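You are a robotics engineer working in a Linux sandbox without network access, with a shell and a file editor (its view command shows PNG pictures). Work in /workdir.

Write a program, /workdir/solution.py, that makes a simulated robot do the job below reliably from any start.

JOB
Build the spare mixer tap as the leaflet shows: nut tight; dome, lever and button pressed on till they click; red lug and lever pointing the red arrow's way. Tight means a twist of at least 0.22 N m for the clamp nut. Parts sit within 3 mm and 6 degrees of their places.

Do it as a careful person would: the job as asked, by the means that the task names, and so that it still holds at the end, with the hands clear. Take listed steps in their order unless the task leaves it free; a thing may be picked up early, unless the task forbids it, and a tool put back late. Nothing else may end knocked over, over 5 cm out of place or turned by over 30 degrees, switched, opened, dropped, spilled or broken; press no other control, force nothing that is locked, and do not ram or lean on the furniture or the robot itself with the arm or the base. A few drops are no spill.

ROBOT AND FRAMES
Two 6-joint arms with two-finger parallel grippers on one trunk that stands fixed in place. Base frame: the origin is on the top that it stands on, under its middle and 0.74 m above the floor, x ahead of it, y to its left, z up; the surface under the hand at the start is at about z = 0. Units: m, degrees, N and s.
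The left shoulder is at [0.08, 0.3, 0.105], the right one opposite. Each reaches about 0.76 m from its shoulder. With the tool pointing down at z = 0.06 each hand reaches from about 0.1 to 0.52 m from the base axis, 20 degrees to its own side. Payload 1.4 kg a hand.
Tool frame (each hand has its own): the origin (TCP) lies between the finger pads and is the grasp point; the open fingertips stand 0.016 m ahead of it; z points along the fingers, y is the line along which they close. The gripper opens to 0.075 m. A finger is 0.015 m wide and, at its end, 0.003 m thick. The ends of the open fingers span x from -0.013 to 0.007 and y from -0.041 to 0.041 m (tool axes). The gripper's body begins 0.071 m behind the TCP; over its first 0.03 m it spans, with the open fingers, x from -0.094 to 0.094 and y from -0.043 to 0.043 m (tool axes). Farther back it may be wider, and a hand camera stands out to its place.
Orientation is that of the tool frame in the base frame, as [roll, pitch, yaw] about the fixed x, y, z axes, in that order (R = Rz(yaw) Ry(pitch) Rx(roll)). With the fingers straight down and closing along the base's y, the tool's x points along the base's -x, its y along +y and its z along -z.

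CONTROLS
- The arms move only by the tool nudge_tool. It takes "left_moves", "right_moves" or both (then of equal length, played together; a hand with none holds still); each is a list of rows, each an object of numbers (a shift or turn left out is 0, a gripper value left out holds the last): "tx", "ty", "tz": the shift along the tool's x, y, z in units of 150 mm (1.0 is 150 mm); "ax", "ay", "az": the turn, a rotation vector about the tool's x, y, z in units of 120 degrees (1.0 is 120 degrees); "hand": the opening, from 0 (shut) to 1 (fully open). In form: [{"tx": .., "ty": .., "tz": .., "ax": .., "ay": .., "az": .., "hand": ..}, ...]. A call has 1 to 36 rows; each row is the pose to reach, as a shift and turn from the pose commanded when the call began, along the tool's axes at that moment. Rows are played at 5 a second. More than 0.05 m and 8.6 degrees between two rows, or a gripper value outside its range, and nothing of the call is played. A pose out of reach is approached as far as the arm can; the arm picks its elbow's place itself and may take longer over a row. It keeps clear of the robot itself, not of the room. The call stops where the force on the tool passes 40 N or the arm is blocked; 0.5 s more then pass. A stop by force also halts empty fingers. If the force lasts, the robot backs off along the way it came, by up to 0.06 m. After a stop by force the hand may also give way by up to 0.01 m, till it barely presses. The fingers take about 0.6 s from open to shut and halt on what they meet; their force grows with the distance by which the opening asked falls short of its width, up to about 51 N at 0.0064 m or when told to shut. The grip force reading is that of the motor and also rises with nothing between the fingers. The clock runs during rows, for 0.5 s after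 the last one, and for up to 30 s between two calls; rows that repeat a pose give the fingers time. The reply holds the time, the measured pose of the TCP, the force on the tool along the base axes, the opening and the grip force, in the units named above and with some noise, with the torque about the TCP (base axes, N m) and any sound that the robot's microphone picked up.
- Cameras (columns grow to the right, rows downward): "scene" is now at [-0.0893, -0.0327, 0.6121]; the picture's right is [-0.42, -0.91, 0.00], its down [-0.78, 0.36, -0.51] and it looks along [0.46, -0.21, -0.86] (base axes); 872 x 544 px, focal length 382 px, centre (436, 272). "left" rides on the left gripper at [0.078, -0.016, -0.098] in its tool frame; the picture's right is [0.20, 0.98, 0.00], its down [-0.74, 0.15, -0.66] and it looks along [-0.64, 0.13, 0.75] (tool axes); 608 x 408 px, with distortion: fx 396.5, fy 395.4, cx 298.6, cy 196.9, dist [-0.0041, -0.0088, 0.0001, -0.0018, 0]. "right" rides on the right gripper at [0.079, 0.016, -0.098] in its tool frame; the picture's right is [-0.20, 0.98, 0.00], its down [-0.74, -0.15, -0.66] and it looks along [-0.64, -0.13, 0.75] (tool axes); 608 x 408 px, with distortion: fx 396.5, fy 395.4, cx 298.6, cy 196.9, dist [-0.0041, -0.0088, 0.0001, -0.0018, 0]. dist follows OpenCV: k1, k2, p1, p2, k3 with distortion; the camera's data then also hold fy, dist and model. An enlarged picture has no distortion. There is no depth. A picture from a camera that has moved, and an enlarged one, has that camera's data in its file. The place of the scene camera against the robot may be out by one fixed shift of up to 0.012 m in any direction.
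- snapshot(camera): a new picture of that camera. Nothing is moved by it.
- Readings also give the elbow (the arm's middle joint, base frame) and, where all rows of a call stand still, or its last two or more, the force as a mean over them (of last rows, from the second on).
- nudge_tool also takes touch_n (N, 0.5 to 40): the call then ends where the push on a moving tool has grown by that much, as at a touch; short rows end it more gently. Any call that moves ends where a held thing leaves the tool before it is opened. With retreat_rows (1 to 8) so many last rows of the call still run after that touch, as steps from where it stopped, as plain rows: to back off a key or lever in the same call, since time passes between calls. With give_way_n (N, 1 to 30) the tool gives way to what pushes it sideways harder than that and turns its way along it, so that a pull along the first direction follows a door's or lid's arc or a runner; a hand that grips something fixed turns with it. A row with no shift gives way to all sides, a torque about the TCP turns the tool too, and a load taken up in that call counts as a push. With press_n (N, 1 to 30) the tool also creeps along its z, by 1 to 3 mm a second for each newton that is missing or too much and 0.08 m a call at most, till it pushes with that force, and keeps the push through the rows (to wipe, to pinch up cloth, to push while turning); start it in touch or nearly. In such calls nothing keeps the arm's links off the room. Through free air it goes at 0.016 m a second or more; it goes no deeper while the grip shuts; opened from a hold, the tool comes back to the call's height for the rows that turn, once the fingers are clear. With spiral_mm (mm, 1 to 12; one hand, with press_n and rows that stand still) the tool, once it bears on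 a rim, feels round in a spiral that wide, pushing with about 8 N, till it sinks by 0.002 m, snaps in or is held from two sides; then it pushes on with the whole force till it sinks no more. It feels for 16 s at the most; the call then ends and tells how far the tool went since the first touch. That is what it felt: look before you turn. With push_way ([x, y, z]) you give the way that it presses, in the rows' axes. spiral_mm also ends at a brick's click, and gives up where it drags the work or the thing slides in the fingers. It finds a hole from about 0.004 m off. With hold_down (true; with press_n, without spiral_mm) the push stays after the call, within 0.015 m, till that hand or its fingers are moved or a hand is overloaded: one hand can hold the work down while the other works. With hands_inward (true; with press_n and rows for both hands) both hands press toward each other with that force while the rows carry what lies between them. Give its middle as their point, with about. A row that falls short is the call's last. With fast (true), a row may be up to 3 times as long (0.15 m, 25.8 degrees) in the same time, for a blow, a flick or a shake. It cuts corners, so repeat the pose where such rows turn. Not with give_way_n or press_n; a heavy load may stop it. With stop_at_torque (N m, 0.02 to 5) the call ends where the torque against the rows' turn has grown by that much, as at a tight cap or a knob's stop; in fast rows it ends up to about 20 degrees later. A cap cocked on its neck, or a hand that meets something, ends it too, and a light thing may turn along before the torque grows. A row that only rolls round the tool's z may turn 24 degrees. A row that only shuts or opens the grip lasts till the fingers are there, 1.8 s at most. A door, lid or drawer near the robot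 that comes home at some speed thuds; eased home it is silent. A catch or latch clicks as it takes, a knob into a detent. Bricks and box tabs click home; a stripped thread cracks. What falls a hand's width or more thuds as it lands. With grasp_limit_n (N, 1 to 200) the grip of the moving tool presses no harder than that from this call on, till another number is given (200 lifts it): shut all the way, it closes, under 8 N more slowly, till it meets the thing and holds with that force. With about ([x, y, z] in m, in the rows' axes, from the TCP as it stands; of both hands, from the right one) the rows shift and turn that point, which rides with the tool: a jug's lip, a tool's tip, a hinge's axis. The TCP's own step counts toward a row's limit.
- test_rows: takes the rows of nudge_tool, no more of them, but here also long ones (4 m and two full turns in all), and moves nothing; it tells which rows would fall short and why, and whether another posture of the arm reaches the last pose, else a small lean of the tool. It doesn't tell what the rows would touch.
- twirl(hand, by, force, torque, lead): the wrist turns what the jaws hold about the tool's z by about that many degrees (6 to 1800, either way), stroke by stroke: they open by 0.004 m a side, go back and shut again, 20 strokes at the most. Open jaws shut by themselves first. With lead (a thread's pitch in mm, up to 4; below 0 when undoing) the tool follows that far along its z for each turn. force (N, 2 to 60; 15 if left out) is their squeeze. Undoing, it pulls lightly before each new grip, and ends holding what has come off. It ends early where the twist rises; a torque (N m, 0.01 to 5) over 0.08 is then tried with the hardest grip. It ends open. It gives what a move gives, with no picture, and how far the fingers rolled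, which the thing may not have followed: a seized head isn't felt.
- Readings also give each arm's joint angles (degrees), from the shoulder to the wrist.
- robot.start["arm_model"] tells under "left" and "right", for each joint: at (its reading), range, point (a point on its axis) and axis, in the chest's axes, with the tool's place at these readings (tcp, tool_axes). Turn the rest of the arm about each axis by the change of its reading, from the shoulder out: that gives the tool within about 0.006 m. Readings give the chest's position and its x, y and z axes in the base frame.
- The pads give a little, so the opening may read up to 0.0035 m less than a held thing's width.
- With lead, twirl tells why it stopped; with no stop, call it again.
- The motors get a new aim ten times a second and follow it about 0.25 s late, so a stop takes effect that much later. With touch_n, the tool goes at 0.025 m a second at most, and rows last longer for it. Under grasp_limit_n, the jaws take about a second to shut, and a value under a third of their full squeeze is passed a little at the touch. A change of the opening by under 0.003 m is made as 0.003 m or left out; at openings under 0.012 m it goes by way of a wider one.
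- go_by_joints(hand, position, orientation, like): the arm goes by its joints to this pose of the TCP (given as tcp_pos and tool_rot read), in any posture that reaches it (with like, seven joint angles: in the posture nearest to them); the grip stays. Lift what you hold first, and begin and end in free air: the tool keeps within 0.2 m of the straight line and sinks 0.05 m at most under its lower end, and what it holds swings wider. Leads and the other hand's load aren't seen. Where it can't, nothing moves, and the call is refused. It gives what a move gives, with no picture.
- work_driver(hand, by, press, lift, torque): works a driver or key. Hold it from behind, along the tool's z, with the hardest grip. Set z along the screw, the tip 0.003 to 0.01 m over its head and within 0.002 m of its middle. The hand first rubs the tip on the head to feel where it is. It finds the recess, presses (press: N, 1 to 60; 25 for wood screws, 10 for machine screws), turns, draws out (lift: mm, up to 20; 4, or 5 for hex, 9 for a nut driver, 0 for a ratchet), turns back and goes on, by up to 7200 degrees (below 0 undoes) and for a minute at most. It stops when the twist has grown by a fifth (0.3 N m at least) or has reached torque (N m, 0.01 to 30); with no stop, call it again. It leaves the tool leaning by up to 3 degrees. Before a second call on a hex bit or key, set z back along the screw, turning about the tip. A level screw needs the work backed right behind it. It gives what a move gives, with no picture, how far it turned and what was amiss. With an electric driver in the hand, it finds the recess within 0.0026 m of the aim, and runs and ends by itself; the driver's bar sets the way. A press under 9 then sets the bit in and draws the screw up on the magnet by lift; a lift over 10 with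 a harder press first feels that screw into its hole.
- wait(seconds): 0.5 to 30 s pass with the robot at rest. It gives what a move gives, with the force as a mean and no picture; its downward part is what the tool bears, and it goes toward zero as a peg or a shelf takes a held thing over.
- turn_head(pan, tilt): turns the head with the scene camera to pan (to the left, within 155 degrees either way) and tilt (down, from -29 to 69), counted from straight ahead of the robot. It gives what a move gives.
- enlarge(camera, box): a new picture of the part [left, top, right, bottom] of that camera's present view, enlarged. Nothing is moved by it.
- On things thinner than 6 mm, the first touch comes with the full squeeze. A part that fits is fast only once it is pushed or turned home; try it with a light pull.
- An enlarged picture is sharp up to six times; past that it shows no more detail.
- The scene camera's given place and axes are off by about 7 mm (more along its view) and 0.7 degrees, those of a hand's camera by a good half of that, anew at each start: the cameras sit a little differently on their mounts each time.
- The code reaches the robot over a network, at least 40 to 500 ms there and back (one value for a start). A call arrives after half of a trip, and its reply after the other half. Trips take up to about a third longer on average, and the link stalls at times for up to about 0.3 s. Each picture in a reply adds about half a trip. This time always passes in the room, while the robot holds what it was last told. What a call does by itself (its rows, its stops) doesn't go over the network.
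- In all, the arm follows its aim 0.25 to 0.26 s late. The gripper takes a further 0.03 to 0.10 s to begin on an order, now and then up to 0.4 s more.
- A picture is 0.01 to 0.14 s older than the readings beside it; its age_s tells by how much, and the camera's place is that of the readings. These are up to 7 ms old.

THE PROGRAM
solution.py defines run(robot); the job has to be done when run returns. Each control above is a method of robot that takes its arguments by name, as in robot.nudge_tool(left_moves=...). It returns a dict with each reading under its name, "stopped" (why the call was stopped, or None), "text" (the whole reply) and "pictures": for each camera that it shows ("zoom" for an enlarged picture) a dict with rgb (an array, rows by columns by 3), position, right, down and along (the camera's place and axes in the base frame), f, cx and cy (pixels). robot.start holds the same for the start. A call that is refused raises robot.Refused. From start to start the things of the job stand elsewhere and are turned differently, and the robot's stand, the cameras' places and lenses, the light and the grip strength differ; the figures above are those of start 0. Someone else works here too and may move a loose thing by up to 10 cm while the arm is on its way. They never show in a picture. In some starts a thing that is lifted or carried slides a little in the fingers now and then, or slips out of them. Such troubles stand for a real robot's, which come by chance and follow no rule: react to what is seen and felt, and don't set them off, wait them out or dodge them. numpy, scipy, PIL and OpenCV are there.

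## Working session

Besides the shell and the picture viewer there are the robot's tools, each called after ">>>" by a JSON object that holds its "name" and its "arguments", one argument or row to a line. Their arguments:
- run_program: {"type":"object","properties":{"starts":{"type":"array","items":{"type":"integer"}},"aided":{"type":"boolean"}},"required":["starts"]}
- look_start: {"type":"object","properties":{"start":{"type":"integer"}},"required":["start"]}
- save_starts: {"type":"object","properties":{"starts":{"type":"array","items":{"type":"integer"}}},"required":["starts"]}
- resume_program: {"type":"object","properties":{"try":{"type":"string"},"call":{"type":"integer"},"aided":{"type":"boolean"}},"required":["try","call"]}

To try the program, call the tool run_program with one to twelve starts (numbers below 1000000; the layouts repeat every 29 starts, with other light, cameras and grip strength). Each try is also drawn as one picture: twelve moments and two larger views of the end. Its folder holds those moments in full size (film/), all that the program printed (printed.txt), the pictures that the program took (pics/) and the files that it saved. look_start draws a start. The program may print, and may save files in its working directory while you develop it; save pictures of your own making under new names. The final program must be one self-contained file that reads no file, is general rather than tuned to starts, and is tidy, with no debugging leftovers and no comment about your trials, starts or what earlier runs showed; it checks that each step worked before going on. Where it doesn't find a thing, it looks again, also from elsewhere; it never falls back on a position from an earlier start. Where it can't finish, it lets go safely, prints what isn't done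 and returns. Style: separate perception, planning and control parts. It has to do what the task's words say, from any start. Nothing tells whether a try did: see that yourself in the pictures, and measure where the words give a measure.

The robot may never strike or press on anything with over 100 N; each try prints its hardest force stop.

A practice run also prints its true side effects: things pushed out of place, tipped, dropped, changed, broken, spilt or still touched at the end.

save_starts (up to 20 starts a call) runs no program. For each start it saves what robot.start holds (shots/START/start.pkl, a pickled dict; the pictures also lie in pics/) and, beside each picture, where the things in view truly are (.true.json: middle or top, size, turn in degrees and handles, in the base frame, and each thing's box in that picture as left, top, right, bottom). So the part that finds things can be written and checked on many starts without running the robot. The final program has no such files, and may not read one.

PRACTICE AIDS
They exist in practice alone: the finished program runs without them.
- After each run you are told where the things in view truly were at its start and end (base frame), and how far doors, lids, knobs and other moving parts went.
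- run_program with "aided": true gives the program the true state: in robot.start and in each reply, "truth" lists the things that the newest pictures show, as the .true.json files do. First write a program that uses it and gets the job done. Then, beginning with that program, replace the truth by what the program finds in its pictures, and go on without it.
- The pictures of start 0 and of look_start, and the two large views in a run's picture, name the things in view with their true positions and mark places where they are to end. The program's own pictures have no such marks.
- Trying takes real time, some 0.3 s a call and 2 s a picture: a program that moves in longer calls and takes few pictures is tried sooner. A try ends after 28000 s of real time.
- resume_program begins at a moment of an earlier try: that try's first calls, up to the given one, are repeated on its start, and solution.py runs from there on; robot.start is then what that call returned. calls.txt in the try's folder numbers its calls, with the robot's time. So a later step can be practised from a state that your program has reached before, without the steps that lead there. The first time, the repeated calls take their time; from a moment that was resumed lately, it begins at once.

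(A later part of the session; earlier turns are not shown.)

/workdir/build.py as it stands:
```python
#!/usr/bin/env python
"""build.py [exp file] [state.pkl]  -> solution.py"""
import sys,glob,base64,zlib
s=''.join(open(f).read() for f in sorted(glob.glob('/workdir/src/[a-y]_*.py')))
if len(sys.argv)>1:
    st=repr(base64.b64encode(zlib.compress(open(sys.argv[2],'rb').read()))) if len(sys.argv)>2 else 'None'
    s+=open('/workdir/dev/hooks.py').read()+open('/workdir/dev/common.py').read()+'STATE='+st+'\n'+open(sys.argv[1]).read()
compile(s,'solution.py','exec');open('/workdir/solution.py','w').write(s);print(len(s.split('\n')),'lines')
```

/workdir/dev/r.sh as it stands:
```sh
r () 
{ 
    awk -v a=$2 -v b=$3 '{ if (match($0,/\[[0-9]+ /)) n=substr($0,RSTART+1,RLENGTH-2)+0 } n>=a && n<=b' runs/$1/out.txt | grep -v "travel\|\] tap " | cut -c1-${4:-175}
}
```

>>> {"name": "run_program", "arguments": {
  "starts": [221,222,223,224,225,226,227,228,229,230,231,241],
  "aided": false
}}

```text
start 221: the program ran to its end; ended at 939 s after 519 calls; force stops 0; side effects: none; picture: runs/055_start221/film.png
truly, at the start (base frame, m): mixer tap body middle [0.311, 0.197, 0.064], turned -95.0 degrees; deck gasket middle [0.229, 0.466, 0.016], turned -21.0 degrees; deck plate middle [0.262, 0.551, 0.02], turned -21.0 degrees; bearing ring middle [0.23, -0.153, 0.004], turned 110.0 degrees; swivel spout middle [0.481, -0.118, 0.077], turned -24.0 degrees; bearing ring middle [0.351, -0.048, 0.004], turned 61.0 degrees; tap cartridge middle [0.484, 0.087, 0.026], turned -88.0 degrees; clamp nut middle [0.358, -0.251, 0.009], turned 89.0 degrees; dome cover middle [0.314, -0.146, 0.013], turned -143.0 degrees; steel lever middle [0.144, -0.068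, 0.017], turned -90.0 degrees; lever button middle [0.067, 0.154, 0.005], turned 156.0 degrees; leaflet middle [0.555, 0.352, 0.133], turned -87.0 degrees; spout stand middle [0.483, -0.112, 0.029], turned -114.0 degrees; plate rest middle [0.245, 0.508, 0.007], turned -111.0 degrees
truly, at the end (base frame, m): mixer tap body middle [0.311, 0.197, 0.064], turned -95.0 degrees; deck gasket middle [0.311, 0.197, 0.043], turned -95.0 degrees; deck plate middle [0.311, 0.197, 0.051], turned -95.0 degrees; bearing ring middle [0.31, 0.196, 0.11], turned -173.0 degrees; swivel spout middle [0.225, 0.203, 0.125], turned -95.0 degrees; bearing ring middle [0.311, 0.196, 0.06], turned 151.0 degrees; tap cartridge middle [0.31, 0.196, 0.131], turned -95.0 degrees; clamp nut middle [0.311, 0.197, 0.126], turned 110.0 degrees; dome cover middle [0.311, 0.197, 0.127], turned -129.0 degrees; steel lever middle [0.286, 0.198, 0.159], turned -95.0 degrees; lever button middle [0.311, 0.196, 0.169], turned 100.0 degrees; leaflet middle [0.555, 0.352, 0.133], turned -87.0 degrees
done 10 82 feel gask True | 111 feel deck True | 519 The tap is built.

start 222: the program ran to its end; ended at 823 s after 511 calls; force stops 0; side effects: none; picture: runs/055_start222/film.png
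truly, at the start (base frame, m): mixer tap body middle [0.344, 0.004, 0.064], turned -72.0 degrees; deck gasket middle [0.269, 0.254, 0.016], turned -5.0 degrees; deck plate middle [0.277, 0.345, 0.02], turned -5.0 degrees; bearing ring middle [0.322, -0.233, 0.004], turned -137.0 degrees; swivel spout middle [0.318, -0.455, 0.023], turned -8.0 degrees; bearing ring middle [0.289, -0.325, 0.004], turned 9.0 degrees; tap cartridge middle [0.235, -0.253, 0.026], turned 125.0 degrees; clamp nut middle [0.17, -0.334, 0.009], turned 145.0 degrees; dome cover middle [0.145, -0.202, 0.013], turned 124.0 degrees; steel lever middle [0.144, -0.042, 0.017], turned 177.0 degrees; lever button middle [0.175, -0.404, 0.005], turned 65.0 degrees; plate rest middle [0.273, 0.299, 0.007], turned -95.0 degrees; leaflet middle [0.594, 0.059, 0.133], turned -89.0 degrees; flat screen middle [0.305, -0.975, 0.011], turned -90.0 degrees; spout stand middle [0.453, -0.295, 0.029], turned -90.0 degrees
truly, at the end (base frame, m): mixer tap body middle [0.344, 0.004, 0.064], turned -72.0 degrees; deck gasket middle [0.343, 0.005, 0.043], turned 108.0 degrees; deck plate middle [0.344, 0.005, 0.051], turned -72.0 degrees; bearing ring middle [0.343, 0.004, 0.11], turned -101.0 degrees; swivel spout middle [0.261, -0.021, 0.125], turned -73.0 degrees; bearing ring middle [0.344, 0.004, 0.06], turned 76.0 degrees; tap cartridge middle [0.342, 0.004, 0.131], turned -72.0 degrees; dome cover middle [0.344, 0.004, 0.127], turned -168.0 degrees; steel lever middle [0.32, -0.003, 0.159], turned -73.0 degrees; lever button middle [0.344, 0.004, 0.169], turned -126.0 degrees
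done 10 124 feel deck True | 511 The tap is built.

start 223: the program ran to its end; ended at 938 s after 506 calls; force stops 0; side effects: none; picture: runs/055_start223/film.png
truly, at the start (base frame, m): mixer tap body middle [0.233, 0.055, 0.064], turned -5.0 degrees; deck gasket middle [0.271, 0.276, 0.016], turned -14.0 degrees; deck plate middle [0.293, 0.365, 0.02], turned -14.0 degrees; bearing ring middle [0.382, -0.348, 0.004], turned -125.0 degrees; swivel spout middle [0.474, -0.312, 0.077], turned -3.0 degrees; bearing ring middle [0.113, -0.436, 0.004], turned -86.0 degrees; tap cartridge middle [0.211, -0.363, 0.026], turned 47.0 degrees; clamp nut middle [0.411, -0.116, 0.009], turned -73.0 degrees; dome cover middle [0.374, -0.26, 0.013], turned -159.0 degrees; steel lever middle [0.243, -0.106, 0.017], turned -97.0 degrees; lever button middle [0.289, -0.183, 0.005], turned 81.0 degrees; spout stand middle [0.474, -0.305, 0.029], turned -93.0 degrees; plate rest middle [0.282, 0.321, 0.007], turned -104.0 degrees; leaflet middle [0.571, 0.093, 0.133], turned -91.0 degrees
truly, at the end (base frame, m): mixer tap body middle [0.233, 0.055, 0.064], turned -5.0 degrees; deck gasket middle [0.233, 0.055, 0.043], turned 175.0 degrees; deck plate middle [0.233, 0.055, 0.051], turned -5.0 degrees; bearing ring middle [0.232, 0.056, 0.06], turned -46.0 degrees; swivel spout middle [0.228, -0.031, 0.125], turned -4.0 degrees; bearing ring middle [0.233, 0.055, 0.11], turned -49.0 degrees; dome cover middle [0.233, 0.055, 0.127], turned -93.0 degrees; steel lever middle [0.231, 0.031, 0.159], turned -4.0 degrees; lever button middle [0.233, 0.055, 0.169], turned 116.0 degrees
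done 10 153 feel bear True | 158 feel bear False | 506 The tap is built.

start 224: the program ran to its end; ended at 741 s after 452 calls; force stops 0; side effects: none; picture: runs/055_start224/film.png
truly, at the start (base frame, m): mixer tap body middle [0.319, 0.027, 0.064], turned -96.0 degrees; deck gasket middle [0.256, 0.286, 0.016], turned -9.0 degrees; deck plate middle [0.271, 0.377, 0.02], turned -9.0 degrees; bearing ring middle [0.148, -0.101, 0.004], turned -22.0 degrees; swivel spout middle [0.538, -0.278, 0.031], turned -84.0 degrees; bearing ring middle [0.309, -0.21, 0.004], turned -167.0 degrees; tap cartridge middle [0.451, 0.076, 0.026], turned -80.0 degrees; clamp nut middle [0.26, -0.303, 0.009], turned 25.0 degrees; dome cover middle [0.326, -0.487, 0.013], turned 17.0 degrees; steel lever middle [0.171, -0.453, 0.017], turned -34.0 degrees; lever button middle [0.16, -0.002, 0.005], turned -2.0 degrees; plate rest middle [0.264, 0.332, 0.007], turned -99.0 degrees; spout stand middle [0.463, -0.32, 0.029], turned -102.0 degrees; leaflet middle [0.604, 0.07, 0.133], turned -90.0 degrees
truly, at the end (base frame, m): mixer tap body middle [0.319, 0.027, 0.064], turned -96.0 degrees; deck gasket middle [0.318, 0.027, 0.043], turned -95.0 degrees; deck plate middle [0.318, 0.027, 0.051], turned -96.0 degrees; bearing ring middle [0.318, 0.026, 0.11], turned -37.0 degrees; swivel spout middle [0.233, 0.036, 0.125], turned -96.0 degrees; bearing ring middle [0.319, 0.027, 0.06], turned -124.0 degrees; tap cartridge middle [0.317, 0.027, 0.131], turned -95.0 degrees; dome cover middle [0.319, 0.027, 0.127], turned 111.0 degrees; steel lever middle [0.293, 0.029, 0.159], turned -95.0 degrees; lever button middle [0.318, 0.027, 0.169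], turned -6.0 degrees
done 10 130 feel deck False | 452 The tap is built.

start 225: the program ran to its end; ended at 845 s after 477 calls; force stops 0; side effects: none; picture: runs/055_start225/film.png
truly, at the start (base frame, m): mixer tap body middle [0.282, 0.014, 0.064], turned -38.0 degrees; deck gasket middle [0.269, 0.286, 0.016], turned -12.0 degrees; deck plate middle [0.288, 0.376, 0.02], turned -12.0 degrees; bearing ring middle [0.337, -0.217, 0.004], turned -140.0 degrees; swivel spout middle [0.475, -0.234, 0.024], turned -81.0 degrees; bearing ring middle [0.34, -0.451, 0.004], turned 64.0 degrees; tap cartridge middle [0.332, -0.31, 0.026], turned 3.0 degrees; clamp nut middle [0.15, -0.306, 0.009], turned 100.0 degrees; dome cover middle [0.534, -0.32, 0.013], turned -142.0 degrees; steel lever middle [0.218, -0.431, 0.017], turned 166.0 degrees; lever button middle [0.177, -0.22, 0.005], turned -152.0 degrees; plate rest middle [0.278, 0.331, 0.007], turned -102.0 degrees; leaflet middle [0.591, 0.148, 0.133], turned -88.0 degrees; spout stand middle [0.445, -0.284, 0.029], turned -89.0 degrees
truly, at the end (base frame, m): mixer tap body middle [0.282, 0.014, 0.064], turned -38.0 degrees; deck gasket middle [0.282, 0.014, 0.043], turned -38.0 degrees; deck plate middle [0.282, 0.014, 0.051], turned -38.0 degrees; bearing ring middle [0.282, 0.014, 0.11], turned -104.0 degrees; swivel spout middle [0.23, -0.055, 0.125], turned -37.0 degrees; bearing ring middle [0.282, 0.014, 0.06], turned 142.0 degrees; tap cartridge middle [0.281, 0.013, 0.131], turned -39.0 degrees; dome cover middle [0.282, 0.014, 0.127], turned -90.0 degrees; steel lever middle [0.267, -0.006, 0.159], turned -38.0 degrees; lever button middle [0.282, 0.014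, 0.169], turned -139.0 degrees
done 10 96 feel gask True | 124 feel deck True | 284 feel clam False | 384 lever slipped out of the fingers. | 477 The tap is built.

start 226: the program ran to its end; ended at 798 s after 476 calls; force stops 0; side effects: none; picture: runs/055_start226/film.png
truly, at the start (base frame, m): mixer tap body middle [0.315, 0.107, 0.064], turned -99.0 degrees; deck gasket middle [0.246, 0.382, 0.016], turned 2.0 degrees; deck plate middle [0.243, 0.474, 0.02], turned 2.0 degrees; bearing ring middle [0.163, -0.119, 0.004], turned 99.0 degrees; swivel spout middle [0.442, -0.218, 0.077], turned 0.0 degrees; bearing ring middle [0.332, -0.387, 0.004], turned 180.0 degrees; tap cartridge middle [0.091, -0.017, 0.026], turned 18.0 degrees; clamp nut middle [0.328, -0.271, 0.009], turned -54.0 degrees; dome cover middle [0.069, -0.105, 0.013], turned 67.0 degrees; steel lever middle [0.187, -0.302, 0.017], turned -93.0 degrees; lever button middle [0.568, -0.169, 0.005], turned -175.0 degrees; spout stand middle [0.441, -0.212, 0.029], turned -91.0 degrees; leaflet middle [0.575, 0.228, 0.133], turned -89.0 degrees; plate rest middle [0.244, 0.428, 0.007], turned -88.0 degrees
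truly, at the end (base frame, m): mixer tap body middle [0.315, 0.107, 0.064], turned -99.0 degrees; deck gasket middle [0.315, 0.108, 0.043], turned 81.0 degrees; deck plate middle [0.315, 0.108, 0.051], turned -99.0 degrees; bearing ring middle [0.314, 0.107, 0.11], turned 149.0 degrees; swivel spout middle [0.229, 0.12, 0.125], turned -99.0 degrees; bearing ring middle [0.315, 0.107, 0.06], turned -34.0 degrees; tap cartridge middle [0.313, 0.108, 0.131], turned -99.0 degrees; clamp nut middle [0.315, 0.107, 0.126], turned -20.0 degrees; dome cover middle [0.315, 0.107, 0.127], turned 128.0 degrees; steel lever middle [0.29, 0.111, 0.159], turned -97.0 degrees; lever button middle [0.315, 0.108, 0.169], turned -134.0 degrees
done 10 109 feel deck True | 476 The tap is built.

start 227: the program ran to its end; ended at 852 s after 493 calls; force stops 0; side effects: none; picture: runs/055_start227/film.png
truly, at the start (base frame, m): mixer tap body middle [0.32, 0.121, 0.064], turned 94.0 degrees; deck gasket middle [0.357, 0.384, 0.016], turned -16.0 degrees; deck plate middle [0.382, 0.472, 0.02], turned -16.0 degrees; bearing ring middle [0.307, -0.294, 0.004], turned -164.0 degrees; swivel spout middle [0.468, -0.307, 0.023], turned -29.0 degrees; bearing ring middle [0.46, 0.075, 0.004], turned -19.0 degrees; tap cartridge middle [0.185, 0.181, 0.026], turned 105.0 degrees; clamp nut middle [0.116, 0.023, 0.009], turned 92.0 degrees; dome cover middle [0.278, -0.098, 0.013], turned -102.0 degrees; steel lever middle [0.147, -0.167, 0.017], turned -81.0 degrees; lever button middle [0.12, 0.134, 0.005], turned -176.0 degrees; spout stand middle [0.437, -0.223, 0.029], turned -93.0 degrees; plate rest middle [0.369, 0.428, 0.007], turned -106.0 degrees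; leaflet middle [0.604, 0.17, 0.133], turned -90.0 degrees
truly, at the end (base frame, m): mixer tap body middle [0.32, 0.121, 0.064], turned 94.0 degrees; deck gasket middle [0.32, 0.121, 0.043], turned -86.0 degrees; deck plate middle [0.32, 0.121, 0.051], turned -86.0 degrees; bearing ring middle [0.32, 0.121, 0.11], turned -108.0 degrees; swivel spout middle [0.406, 0.125, 0.125], turned 92.0 degrees; bearing ring middle [0.32, 0.121, 0.06], turned 23.0 degrees; tap cartridge middle [0.322, 0.121, 0.131], turned 94.0 degrees; clamp nut middle [0.32, 0.121, 0.126], turned 79.0 degrees; dome cover middle [0.32, 0.121, 0.127], turned -79.0 degrees; steel lever middle [0.345, 0.123, 0.159], turned 93.0 degrees; lever button middle [0.32, 0.121, 0.169], turned 168.0 degrees
done 10 155 spout slipped out of the fingers. | 197 feel spou True | 202 feel spou True | 206 feel spou True | 209 feel spou True | 214 feel spou True | 407 feel dome True | 493 The tap is built.

start 228: the program ran to its end; ended at 723 s after 447 calls; force stops 0; side effects: none; picture: runs/055_start228/film.png
truly, at the start (base frame, m): mixer tap body middle [0.308, -0.183, 0.064], turned -86.0 degrees; deck gasket middle [0.276, 0.07, 0.016], turned 25.0 degrees; deck plate middle [0.236, 0.154, 0.02], turned 25.0 degrees; bearing ring middle [0.138, -0.217, 0.004], turned -11.0 degrees; swivel spout middle [0.503, -0.518, 0.077], turned -7.0 degrees; bearing ring middle [0.255, -0.399, 0.004], turned -138.0 degrees; tap cartridge middle [0.26, -0.656, 0.026], turned -61.0 degrees; clamp nut middle [0.445, -0.138, 0.009], turned -69.0 degrees; dome cover middle [0.156, -0.418, 0.013], turned 69.0 degrees; steel lever middle [0.364, -0.484, 0.017], turned -148.0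 degrees; lever button middle [0.201, -0.624, 0.005], turned -66.0 degrees; plate rest middle [0.256, 0.112, 0.007], turned -65.0 degrees
truly, at the end (base frame, m): mixer tap body middle [0.307, -0.183, 0.064], turned -86.0 degrees; deck gasket middle [0.308, -0.184, 0.043], turned 94.0 degrees; deck plate middle [0.307, -0.184, 0.051], turned 94.0 degrees; bearing ring middle [0.308, -0.184, 0.06], turned 127.0 degrees; swivel spout middle [0.221, -0.189, 0.125], turned -86.0 degrees; bearing ring middle [0.308, -0.183, 0.11], turned -87.0 degrees; tap cartridge middle [0.306, -0.183, 0.131], turned -85.0 degrees; clamp nut middle [0.307, -0.183, 0.126], turned -109.0 degrees; dome cover middle [0.307, -0.183, 0.127], turned 93.0 degrees; steel lever middle [0.283, -0.185, 0.159], turned -86.0 degrees; lever button middle [0.308, -0.183, 0.169], turned 28.0 degrees
done 10 447 The tap is built.

start 229: the program ran to its end; ended at 1039 s after 571 calls; force stops 0; side effects: none; picture: runs/055_start229/film.png
truly, at the start (base frame, m): mixer tap body middle [0.268, 0.072, 0.064], turned -87.0 degrees; deck gasket middle [0.281, 0.328, 0.016], turned 28.0 degrees; deck plate middle [0.237, 0.409, 0.02], turned 28.0 degrees; bearing ring middle [0.106, -0.003, 0.004], turned 156.0 degrees; swivel spout middle [0.439, -0.302, 0.031], turned -168.0 degrees; bearing ring middle [0.194, -0.211, 0.004], turned 159.0 degrees; tap cartridge middle [0.392, 0.09, 0.026], turned 132.0 degrees; clamp nut middle [0.08, -0.093, 0.009], turned 143.0 degrees; dome cover middle [0.246, -0.368, 0.013], turned 125.0 degrees; lever button middle [0.272, -0.274, 0.005], turned -125.0 degrees; spout stand middle [0.42, -0.252, 0.029], turned -110.0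 degrees; plate rest middle [0.259, 0.369, 0.007], turned -62.0 degrees; leaflet middle [0.539, 0.134, 0.133], turned -87.0 degrees
truly, at the end (base frame, m): mixer tap body middle [0.268, 0.072, 0.064], turned -87.0 degrees; deck gasket middle [0.268, 0.073, 0.043], turned -87.0 degrees; deck plate middle [0.268, 0.073, 0.051], turned -87.0 degrees; bearing ring middle [0.268, 0.072, 0.06], turned 167.0 degrees; swivel spout middle [0.182, 0.067, 0.125], turned -86.0 degrees; bearing ring middle [0.268, 0.073, 0.11], turned -164.0 degrees; dome cover middle [0.268, 0.072, 0.127], turned -103.0 degrees; steel lever middle [0.244, 0.071, 0.159], turned -87.0 degrees; lever button middle [0.268, 0.072, 0.169], turned -21.0 degrees
done 10 111 gasket slipped out of the fingers. | 283 feel bear True | 313 cartridge is not where it was. | 571 The tap is built.

start 230: the program ran to its end; ended at 734 s after 451 calls; force stops 0; side effects: none; picture: runs/055_start230/film.png
truly, at the start (base frame, m): mixer tap body middle [0.33, 0.197, 0.064], turned -95.0 degrees; deck gasket middle [0.246, 0.436, 0.016], turned -15.0 degrees; deck plate middle [0.27, 0.525, 0.02], turned -15.0 degrees; bearing ring middle [0.15, 0.177, 0.004], turned -87.0 degrees; swivel spout middle [0.47, -0.255, 0.023], turned 87.0 degrees; bearing ring middle [0.091, 0.062, 0.004], turned 140.0 degrees; tap cartridge middle [0.467, 0.174, 0.026], turned -43.0 degrees; clamp nut middle [0.367, -0.071, 0.009], turned -83.0 degrees; dome cover middle [0.395, -0.16, 0.013], turned -65.0 degrees; steel lever middle [0.166, -0.227, 0.017], turned -163.0 degrees; lever button middle [0.321, -0.134, 0.005], turned 52.0 degrees; leaflet middle [0.602, 0.265, 0.133],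 turned -90.0 degrees; spout stand middle [0.488, -0.12, 0.029], turned -90.0 degrees; plate rest middle [0.258, 0.481, 0.007], turned -105.0 degrees
truly, at the end (base frame, m): mixer tap body middle [0.33, 0.197, 0.064], turned -95.0 degrees; deck gasket middle [0.331, 0.197, 0.043], turned -95.0 degrees; deck plate middle [0.33, 0.196, 0.051], turned -95.0 degrees; bearing ring middle [0.33, 0.197, 0.06], turned -117.0 degrees; swivel spout middle [0.244, 0.204, 0.125], turned -95.0 degrees; bearing ring middle [0.33, 0.197, 0.11], turned -113.0 degrees; tap cartridge middle [0.329, 0.196, 0.131], turned -94.0 degrees; dome cover middle [0.33, 0.197, 0.127], turned -89.0 degrees; steel lever middle [0.305, 0.198, 0.159], turned -94.0 degrees; lever button middle [0.33, 0.196, 0.169], turned 67.0 degrees
done 10 451 The tap is built.

start 231: the program ran to its end; ended at 786 s after 495 calls; force stops 0; side effects: none; picture: runs/055_start231/film.png
truly, at the start (base frame, m): mixer tap body middle [0.308, 0.118, 0.064], turned -88.0 degrees; deck gasket middle [0.264, 0.379, 0.016], turned -19.0 degrees; deck plate middle [0.294, 0.466, 0.02], turned -19.0 degrees; bearing ring middle [0.449, 0.122, 0.004], turned -176.0 degrees; swivel spout middle [0.511, -0.219, 0.077], turned -21.0 degrees; bearing ring middle [0.222, -0.285, 0.004], turned 108.0 degrees; tap cartridge middle [0.091, 0.009, 0.026], turned -30.0 degrees; clamp nut middle [0.392, -0.14, 0.009], turned 124.0 degrees; dome cover middle [0.318, -0.276, 0.013], turned 69.0 degrees; steel lever middle [0.279, -0.365, 0.017], turned 81.0 degrees; lever button middle [0.466, -0.062, 0.005], turned -25.0 degrees; spout stand middle [0.513, -0.213, 0.029], turned -111.0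 degrees; plate rest middle [0.279, 0.423, 0.007], turned -109.0 degrees; leaflet middle [0.595, 0.16, 0.133], turned -88.0 degrees
truly, at the end (base frame, m): mixer tap body middle [0.308, 0.118, 0.064], turned -88.0 degrees; deck gasket middle [0.308, 0.119, 0.043], turned -88.0 degrees; deck plate middle [0.308, 0.118, 0.051], turned -88.0 degrees; bearing ring middle [0.308, 0.119, 0.06], turned -177.0 degrees; swivel spout middle [0.222, 0.114, 0.125], turned -87.0 degrees; bearing ring middle [0.308, 0.118, 0.11], turned -118.0 degrees; clamp nut middle [0.308, 0.118, 0.126], turned 139.0 degrees; dome cover middle [0.308, 0.118, 0.127], turned 157.0 degrees; steel lever middle [0.283, 0.118, 0.159], turned -89.0 degrees; lever button middle [0.308, 0.119, 0.169], turned -14.0 degrees
done 10 495 The tap is built.

start 241: the program ran to its end; ended at 833 s after 450 calls; force stops 0; side effects: none; picture: runs/055_start241/film.png
truly, at the start (base frame, m): mixer tap body middle [0.312, -0.134, 0.064], turned 173.0 degrees; deck gasket middle [0.249, 0.061, 0.016], turned -22.0 degrees; deck plate middle [0.283, 0.147, 0.02], turned -22.0 degrees; bearing ring middle [0.489, -0.664, 0.004], turned -156.0 degrees; swivel spout middle [0.481, -0.499, 0.077], turned 4.0 degrees; bearing ring middle [0.216, -0.292, 0.004], turned -40.0 degrees; tap cartridge middle [0.287, -0.554, 0.026], turned 78.0 degrees; clamp nut middle [0.371, -0.55, 0.009], turned 35.0 degrees; dome cover middle [0.119, -0.48, 0.013], turned 4.0 degrees; steel lever middle [0.198, -0.597, 0.017], turned -113.0 degrees; lever button middle [0.367, -0.455, 0.005], turned 18.0 degrees; plate rest middle [0.266, 0.104, 0.007], turned -112.0 degrees; spout stand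 middle [0.481, -0.492, 0.029], turned -86.0 degrees
truly, at the end (base frame, m): mixer tap body middle [0.236, -0.108, 0.064], turned 174.0 degrees; deck gasket middle [0.236, -0.108, 0.043], turned -6.0 degrees; deck plate middle [0.236, -0.109, 0.051], turned -6.0 degrees; bearing ring middle [0.236, -0.108, 0.11], turned -70.0 degrees; swivel spout middle [0.247, -0.023, 0.125], turned 173.0 degrees; bearing ring middle [0.236, -0.108, 0.06], turned 44.0 degrees; dome cover middle [0.236, -0.108, 0.127], turned 151.0 degrees; steel lever middle [0.239, -0.084, 0.159], turned 175.0 degrees; lever button middle [0.236, -0.108, 0.169], turned 92.0 degrees
done 10 30 left camera did not find the board. | 209 feel bear False | 450 The tap is built.
```

```bash
cd /workdir && . dev/r.sh && r 055_start241 22 48 150 | head -24; python build.py && cp solution.py /tmp/before.py && awk 'length>120{print FILENAME":"FNR":"$0}' src/*.py
```

```text
   [23 32s] fingers miss [ 2.69 -1.4  -2.42 -0.08  0.2  -0.06] F [-0.3 -0.2  0.2] M [-0.01 -0.02 -0.01] op 75.1 0.1
   [25 33s] fingers miss [ 2.19 -1.2  -3.32 -0.08  0.2  -0.26] F [ 0.1 -0.3 -0.2] M [-0.02 -0.03 -0.01] op 19.8 0.1
[26 33s] mount 0.73 [-9.39 -0.74  9.18  0.24  0.47  0.12]
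[28 38s] board 0.36 52 [-19.5   38.87  -4.81  -8.68  -5.57  -3.59]
[30 43s] board 0.32 53 [-10.16  48.37   6.1   -7.34  -4.17  -0.5 ]
Trying again, as the left camera did not find the board.
[34 52s] front board 0.29 108 [ 317.42 -117.37    0.19] 84 0 [ 0.03 17.7   0.19  0.11  0.28  0.48]
[34 52s] front board 0.31 113 [ 313.45 -116.51    1.89] 84 1 [  6.81  16.7  -14.87   0.55  -0.72   0.57]
[35 52s] front board 0.96 354 [ 242.14 -109.51    0.12] 84 0 [ 0.02 -0.02 -0.18  0.09  0.05 -0.01]
== survey [36 52s] lack [] 304 36
   [38 61s] fingers miss [-0.91 -0.5  -1.82 -0.    0.6   0.2 ] F [ 0.7  0.1 -0.1] M [-0.01  0.01 -0.01] op 74.5 0.1
   [40 63s] fingers miss [-0.91  0.   -1.72  0.08  0.5   0.26] F [ 0.  -0.6  0.1] M [0.01 0.02 0.02] op 20.2 0.0
[41 63s] mount 0.74 [-0.3   0.08 -0.09  0.04  0.18 -0.01]
[43 68s] board 0.91 232 [ 5.23  3.71 -7.7   1.77 -1.38  0.36]
[45 71s] board 0.89 245 [ 0.02 -2.04 -1.46  1.12  0.24 -0.03]
[47 76s] board 0.82 177 [ 2.33 -0.84  2.05  0.15 -0.03 -0.56]
3244 lines
src/b_shapes.py:109:    section = np.array([(-1, -1.65), (-0.9, -2.28), (0.9, -2.28), (1, -1.65), (1, 1.65), (0.9, 2.28), (-0.9, 2.28), (-1, 1.65)])
src/b_shapes.py:133:STAND = Shape("spout stand", box(-36, 194, -36, 36, 0, 14) + lathe([(18.8, 14), (18.8, 52), (15.5, 56.5)], crease=80 * DEG),
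src/b_shapes.py:140:PLATE = Shape("deck plate", slab([(27.5, 126, 0), (27.5, 126, 7.5), (26.6, 125.1, 10), (24.5, 123, 11)]) + hole(19.4, 11),
src/b_shapes.py:159:DOME = Shape("dome", lathe([(24.8, 0), (25.25, 0.7), (25.25, 14.7), (24.8, 20.2), (21.1, 23.9), (16.9, 25.1), (9.9, 25.1),
src/e_finding.py:38:        self.lies = [turn_z(yaw * DEG) @ turn_y(-tilt * DEG) @ turn_z(-heading * DEG) for tilt, heading in ((0, 0), *ups)
src/e_finding.py:43:        self.fronts = [pose(shape.middle) @ turn_z(k * 2 * math.pi / fronts) @ pose(-shape.middle) for k in range(fronts)]
src/e_finding.py:76:                                     [("not grey", rim(-94, 94, 164, DECK))])], 180, fronts=2, mark=[(60, 0, DECK + 0.3)])
src/e_finding.py:83:    Pattern(REST, [form([("wood", points) for points in shown], [("not wood", lattice((-100, -12, 12, 100), (-88, 88), 12))])
src/e_finding.py:84:                   for shown in ((lattice((-80, -10, 0, 10, 80), (-62, 62), 12), lattice((0,), (-40, -20, 0, 20, 40), 5)),
src/e_finding.py:89:                                                 (25, 92, 30), (25, -92, 30))], 360, ups=((90, 92), (90, -92), (152, 0))),
src/e_finding.py:91:    Pattern(CARTRIDGE, [form([("blue", np.vstack([circle(7, 9, 5), circle(11, 22, 5)]))], [("not blue", circle(30, 12))])],
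src/e_finding.py:100:    Pattern(RING, [form([("light", circle(21.5, 6, 14))], [("mat", circle(6, 4, 4)), ("mat", circle(34, 4, 14))])], count=2)]
src/e_finding.py:247:            near = np.hypot(*np.ogrid[-row:height - row, -column:width - column]) * CELL < 0.012 + pattern.shape.radius / 3
src/e_locating.py:39:    fit = best_of(fit_from([0, 0, 0, 0, 0, roll]) for roll in ((-0.08, -0.04, 0, 0.04, 0.08) if rough else (-0.02, 0.02)))
src/e_locating.py:88:    spread = [0.003, 0.002, 0.003, 0.06, 0.12, 0.06] if shape is SPOUT else [reach / 2, 0.0005, reach / 2, 0.02, 0.12, 0.03]
src/f_planning.py:62:    return [(pose(centre), np.full(3, r), r) for centre, r in zip(centres[chosen], np.maximum(BALL_RADII[chosen], 0.04))]
src/f_planning.py:113:        return [solid for thing in self.things if thing is not but for solid in thing.solids()[:counts.get(thing.shape, 0)]]
src/f_planning.py:124:        return Space(self.arms[side], self.solids(without) + others, self.solids(without, fitted=False) + others, as_read)
src/f_planning.py:188:        grown = [own[k] + [way[n - 1 if n == len(way) else 2 * n // 3]] for k, way, n in zip(nearest, ways, passed) if n > 3]
src/f_planning.py:424:    return [(pinch(heading, lean, lowest, 6, behind), width, lean_cost(lean) + abs(behind) / 40 + cost, k, abs(behind) < 40)
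src/f_planning.py:487:            Step(NUT, round_grasps(43, (3, 11), 14), 35, HEADINGS, (156.5, 131, 121), upset=pickups(shift(z=7 * MM), 43, 6)),
src/f_planning.py:607:    depth = np.minimum(0, (hand_ball_centres(step.rest @ grasps.T, opened(grasps.width))[..., 2] - HAND_BALLS[:, 3]).min(1))
src/f_planning.py:614:            cost = np.where(depth < -0.0012, np.inf, by_family[grasps.family] if setting_down else fits[side] + grasps.cost)
src/f_planning.py:647:    blades = [block(back, FINGER_FRONT, *sorted((side * shut, side * (wide + outer))), low, low + 3.4) for side in (-1, 1)
src/f_planning.py:649:    return placed(blades + [(pose(ball[:3]), np.full(3, ball[3]), ball[3]) for ball in HAND_BALLS[BALL_FINGER == 0]], grip)
src/f_planning.py:668:        gaps = np.min([distance(solids, hand_ball_centres(T @ shift(z=-back), opening), HAND_BALLS[:, 3]) for back, opening in
src/f_planning.py:767:    ends[alive] = space.posture_cost([(at[alive] @ shift(z=-BACK_OFF), np.broadcast_to(opened(width), cost.shape)[alive])])
src/f_planning.py:789:            costs.append(min((taking_costs(room.space(side, [thing]), thing.T, room.lift(thing), ways) + ways.cost).min()
src/g_control.py:206:        self.follow(joined(straight + np.array([0 * swing, 18 * swing, 3 * swing, 3 * swing + 20 * bend]) * DEG), pace=0.8)
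src/h_skills.py:279:                q = hand.arm.joints(np.array([raised(board, more) @ above @ inv(hand.held) for more in (0.012, 0.006, 0)]))
src/i_survey.py:25:        return [pattern for pattern in PATTERNS if sum(t.shape is pattern.shape for t in self.room.things) < pattern.count]
src/i_survey.py:45:        chart.hide_robot([TRUNK_FOOT] + [solid for hand in hands for solid in self.room.arm_solids(hand.side, hand.q())])
src/i_survey.py:62:                and distance([TRUNK_FOOT, *room.arm_feet()], middle[None] * (1, 1, 0))[0] > min(thing.shape.radius / 2, 0.012)
```

```bash
cd /workdir && ls src && wc -l src/*.py && head -40 src/a_geometry.py && awk 'length>120 {print FILENAME": "FNR": "length}' src/*.py; cat build.py
```

```text
a_geometry.py
b_shapes.py
c_vision.py
d_kinematics.py
e_finding.py
e_locating.py
f_planning.py
g_control.py
h_skills.py
i_survey.py
j_job.py
   185 src/a_geometry.py
   186 src/b_shapes.py
   196 src/c_vision.py
   189 src/d_kinematics.py
   335 src/e_finding.py
   162 src/e_locating.py
   812 src/f_planning.py
   251 src/g_control.py
   451 src/h_skills.py
   267 src/i_survey.py
   209 src/j_job.py
  3243 total
import functools
import math

import cv2
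import numpy as np
from scipy.optimize import least_squares
from scipy.spatial.transform import Rotation

# ======================================================================================
# GEOMETRY: poses are 4x4 matrices, lengths are metres, angles are radians
# ======================================================================================

MM = 0.001
DEG = math.pi / 180
UP = np.array([0.0, 0.0, 1.0])


def pose(position=(0, 0, 0), rotation=None):
    T = np.eye(4)
    T[:3, 3] = position
    if rotation is not None:
        T[:3, :3] = rotation
    return T


def shift(x=0.0, y=0.0, z=0.0):
    return pose((x, y, z))


def turn_x(a):
    c, s = math.cos(a), math.sin(a)
    return np.array([[1, 0, 0, 0], [0, c, -s, 0], [0, s, c, 0], [0, 0, 0, 1.0]])


def turn_y(a):
    c, s = math.cos(a), math.sin(a)
    return np.array([[c, 0, s, 0], [0, 1, 0, 0], [-s, 0, c, 0], [0, 0, 0, 1.0]])


def turn_z(a):
src/b_shapes.py: 109: 128
src/b_shapes.py: 133: 124
src/b_shapes.py: 140: 122
src/b_shapes.py: 159: 122
src/e_finding.py: 38: 121
src/e_finding.py: 43: 122
src/e_finding.py: 76: 122
src/e_finding.py: 83: 125
src/e_finding.py: 84: 122
src/e_finding.py: 89: 122
src/e_finding.py: 91: 123
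src/e_finding.py: 100: 125
src/e_finding.py: 247: 123
src/e_locating.py: 39: 122
src/e_locating.py: 88: 124
src/f_planning.py: 62: 121
src/f_planning.py: 113: 124
src/f_planning.py: 124: 122
src/f_planning.py: 188: 125
src/f_planning.py: 424: 124
src/f_planning.py: 487: 125
src/f_planning.py: 607: 124
src/f_planning.py: 614: 124
src/f_planning.py: 647: 122
src/f_planning.py: 649: 123
src/f_planning.py: 668: 126
src/f_planning.py: 767: 123
src/f_planning.py: 789: 121
src/g_control.py: 206: 123
src/h_skills.py: 279: 123
src/i_survey.py: 25: 123
src/i_survey.py: 45: 121
src/i_survey.py: 62: 126
#!/usr/bin/env python
"""build.py [exp file] [state.pkl]  -> solution.py"""
import sys,glob,base64,zlib
s=''.join(open(f).read() for f in sorted(glob.glob('/workdir/src/[a-y]_*.py')))
if len(sys.argv)>1:
    st=repr(base64.b64encode(zlib.compress(open(sys.argv[2],'rb').read()))) if len(sys.argv)>2 else 'None'
    s+=open('/workdir/dev/hooks.py').read()+open('/workdir/dev/common.py').read()+'STATE='+st+'\n'+open(sys.argv[1]).read()
compile(s,'solution.py','exec');open('/workdir/solution.py','w').write(s);print(len(s.split('\n')),'lines')
```

```bash
cd /workdir && cp solution.py /tmp/before.py && for f in src/*.py; do awk -v f=$f 'length>120 {print f":"FNR": "$0}' $f; done; grep -n "^# [A-Z]*:" src/*.py; grep -n -A1 "^# =====" src/*.py | grep -v "=====" | grep -v "^--"
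```

```text
src/b_shapes.py:109:     section = np.array([(-1, -1.65), (-0.9, -2.28), (0.9, -2.28), (1, -1.65), (1, 1.65), (0.9, 2.28), (-0.9, 2.28), (-1, 1.65)])
src/b_shapes.py:133: STAND = Shape("spout stand", box(-36, 194, -36, 36, 0, 14) + lathe([(18.8, 14), (18.8, 52), (15.5, 56.5)], crease=80 * DEG),
src/b_shapes.py:140: PLATE = Shape("deck plate", slab([(27.5, 126, 0), (27.5, 126, 7.5), (26.6, 125.1, 10), (24.5, 123, 11)]) + hole(19.4, 11),
src/b_shapes.py:159: DOME = Shape("dome", lathe([(24.8, 0), (25.25, 0.7), (25.25, 14.7), (24.8, 20.2), (21.1, 23.9), (16.9, 25.1), (9.9, 25.1),
src/e_finding.py:38:         self.lies = [turn_z(yaw * DEG) @ turn_y(-tilt * DEG) @ turn_z(-heading * DEG) for tilt, heading in ((0, 0), *ups)
src/e_finding.py:43:         self.fronts = [pose(shape.middle) @ turn_z(k * 2 * math.pi / fronts) @ pose(-shape.middle) for k in range(fronts)]
src/e_finding.py:76:                                      [("not grey", rim(-94, 94, 164, DECK))])], 180, fronts=2, mark=[(60, 0, DECK + 0.3)])
src/e_finding.py:83:     Pattern(REST, [form([("wood", points) for points in shown], [("not wood", lattice((-100, -12, 12, 100), (-88, 88), 12))])
src/e_finding.py:84:                    for shown in ((lattice((-80, -10, 0, 10, 80), (-62, 62), 12), lattice((0,), (-40, -20, 0, 20, 40), 5)),
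src/e_finding.py:89:                                                  (25, 92, 30), (25, -92, 30))], 360, ups=((90, 92), (90, -92), (152, 0))),
src/e_finding.py:91:     Pattern(CARTRIDGE, [form([("blue", np.vstack([circle(7, 9, 5), circle(11, 22, 5)]))], [("not blue", circle(30, 12))])],
src/e_finding.py:100:     Pattern(RING, [form([("light", circle(21.5, 6, 14))], [("mat", circle(6, 4, 4)), ("mat", circle(34, 4, 14))])], count=2)]
src/e_finding.py:247:             near = np.hypot(*np.ogrid[-row:height - row, -column:width - column]) * CELL < 0.012 + pattern.shape.radius / 3
src/e_locating.py:39:     fit = best_of(fit_from([0, 0, 0, 0, 0, roll]) for roll in ((-0.08, -0.04, 0, 0.04, 0.08) if rough else (-0.02, 0.02)))
src/e_locating.py:88:     spread = [0.003, 0.002, 0.003, 0.06, 0.12, 0.06] if shape is SPOUT else [reach / 2, 0.0005, reach / 2, 0.02, 0.12, 0.03]
src/f_planning.py:62:     return [(pose(centre), np.full(3, r), r) for centre, r in zip(centres[chosen], np.maximum(BALL_RADII[chosen], 0.04))]
src/f_planning.py:113:         return [solid for thing in self.things if thing is not but for solid in thing.solids()[:counts.get(thing.shape, 0)]]
src/f_planning.py:124:         return Space(self.arms[side], self.solids(without) + others, self.solids(without, fitted=False) + others, as_read)
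src/f_planning.py:188:         grown = [own[k] + [way[n - 1 if n == len(way) else 2 * n // 3]] for k, way, n in zip(nearest, ways, passed) if n > 3]
src/f_planning.py:424:     return [(pinch(heading, lean, lowest, 6, behind), width, lean_cost(lean) + abs(behind) / 40 + cost, k, abs(behind) < 40)
src/f_planning.py:487:             Step(NUT, round_grasps(43, (3, 11), 14), 35, HEADINGS, (156.5, 131, 121), upset=pickups(shift(z=7 * MM), 43, 6)),
src/f_planning.py:607:     depth = np.minimum(0, (hand_ball_centres(step.rest @ grasps.T, opened(grasps.width))[..., 2] - HAND_BALLS[:, 3]).min(1))
src/f_planning.py:614:             cost = np.where(depth < -0.0012, np.inf, by_family[grasps.family] if setting_down else fits[side] + grasps.cost)
src/f_planning.py:647:     blades = [block(back, FINGER_FRONT, *sorted((side * shut, side * (wide + outer))), low, low + 3.4) for side in (-1, 1)
src/f_planning.py:649:     return placed(blades + [(pose(ball[:3]), np.full(3, ball[3]), ball[3]) for ball in HAND_BALLS[BALL_FINGER == 0]], grip)
src/f_planning.py:668:         gaps = np.min([distance(solids, hand_ball_centres(T @ shift(z=-back), opening), HAND_BALLS[:, 3]) for back, opening in
src/f_planning.py:767:     ends[alive] = space.posture_cost([(at[alive] @ shift(z=-BACK_OFF), np.broadcast_to(opened(width), cost.shape)[alive])])
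src/f_planning.py:789:             costs.append(min((taking_costs(room.space(side, [thing]), thing.T, room.lift(thing), ways) + ways.cost).min()
src/g_control.py:206:         self.follow(joined(straight + np.array([0 * swing, 18 * swing, 3 * swing, 3 * swing + 20 * bend]) * DEG), pace=0.8)
src/h_skills.py:279:                 q = hand.arm.joints(np.array([raised(board, more) @ above @ inv(hand.held) for more in (0.012, 0.006, 0)]))
src/i_survey.py:25:         return [pattern for pattern in PATTERNS if sum(t.shape is pattern.shape for t in self.room.things) < pattern.count]
src/i_survey.py:45:         chart.hide_robot([TRUNK_FOOT] + [solid for hand in hands for solid in self.room.arm_solids(hand.side, hand.q())])
src/i_survey.py:62:                 and distance([TRUNK_FOOT, *room.arm_feet()], middle[None] * (1, 1, 0))[0] > min(thing.shape.radius / 2, 0.012)
src/a_geometry.py:10:# GEOMETRY: poses are 4x4 matrices, lengths are metres, angles are radians
src/c_vision.py:4:# PERCEPTION: pictures, and fitting the outline of a known shape to their edges
src/e_finding.py:4:# PERCEPTION: finding things on the mat by their colours
src/e_locating.py:4:# PERCEPTION: exact poses of the fingers, the tap and the parts in a hand camera's view
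src/f_planning.py:4:# PLANNING: the room and the free paths through it
src/f_planning.py:360:# PLANNING: the leaflet's steps, and the grasps with which each part gets home
src/g_control.py:4:# CONTROL: the robot's calls, and moving one hand along joint paths
src/h_skills.py:4:# CONTROL: the skills from which the job is put together
src/i_survey.py:4:# PERCEPTION: keeping the room up to date
src/a_geometry.py-10-# GEOMETRY: poses are 4x4 matrices, lengths are metres, angles are radians
src/a_geometry.py-12-
src/b_shapes.py-4-# SHAPES of the parts, the fixtures and the fingers, in millimetres
src/b_shapes.py-7-
src/c_vision.py-4-# PERCEPTION: pictures, and fitting the outline of a known shape to their edges
src/c_vision.py-6-
src/d_kinematics.py-4-# KINEMATICS of one arm in the frame of its own base; all functions take stacks of inputs
src/d_kinematics.py-6-
src/e_finding.py-4-# PERCEPTION: finding things on the mat by their colours
src/e_finding.py-6-
src/e_locating.py-4-# PERCEPTION: exact poses of the fingers, the tap and the parts in a hand camera's view
src/e_locating.py-6-
src/f_planning.py-4-# PLANNING: the room and the free paths through it
src/f_planning.py-6-
src/f_planning.py-360-# PLANNING: the leaflet's steps, and the grasps with which each part gets home
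src/f_planning.py-362-
src/g_control.py-4-# CONTROL: the robot's calls, and moving one hand along joint paths
src/g_control.py-6-
src/h_skills.py-4-# CONTROL: the skills from which the job is put together
src/h_skills.py-6-
src/i_survey.py-4-# PERCEPTION: keeping the room up to date
src/i_survey.py-6-
src/j_job.py-4-# THE JOB: the leaflet's steps in their order, each checked and tried again where it failed
src/j_job.py-6-
```

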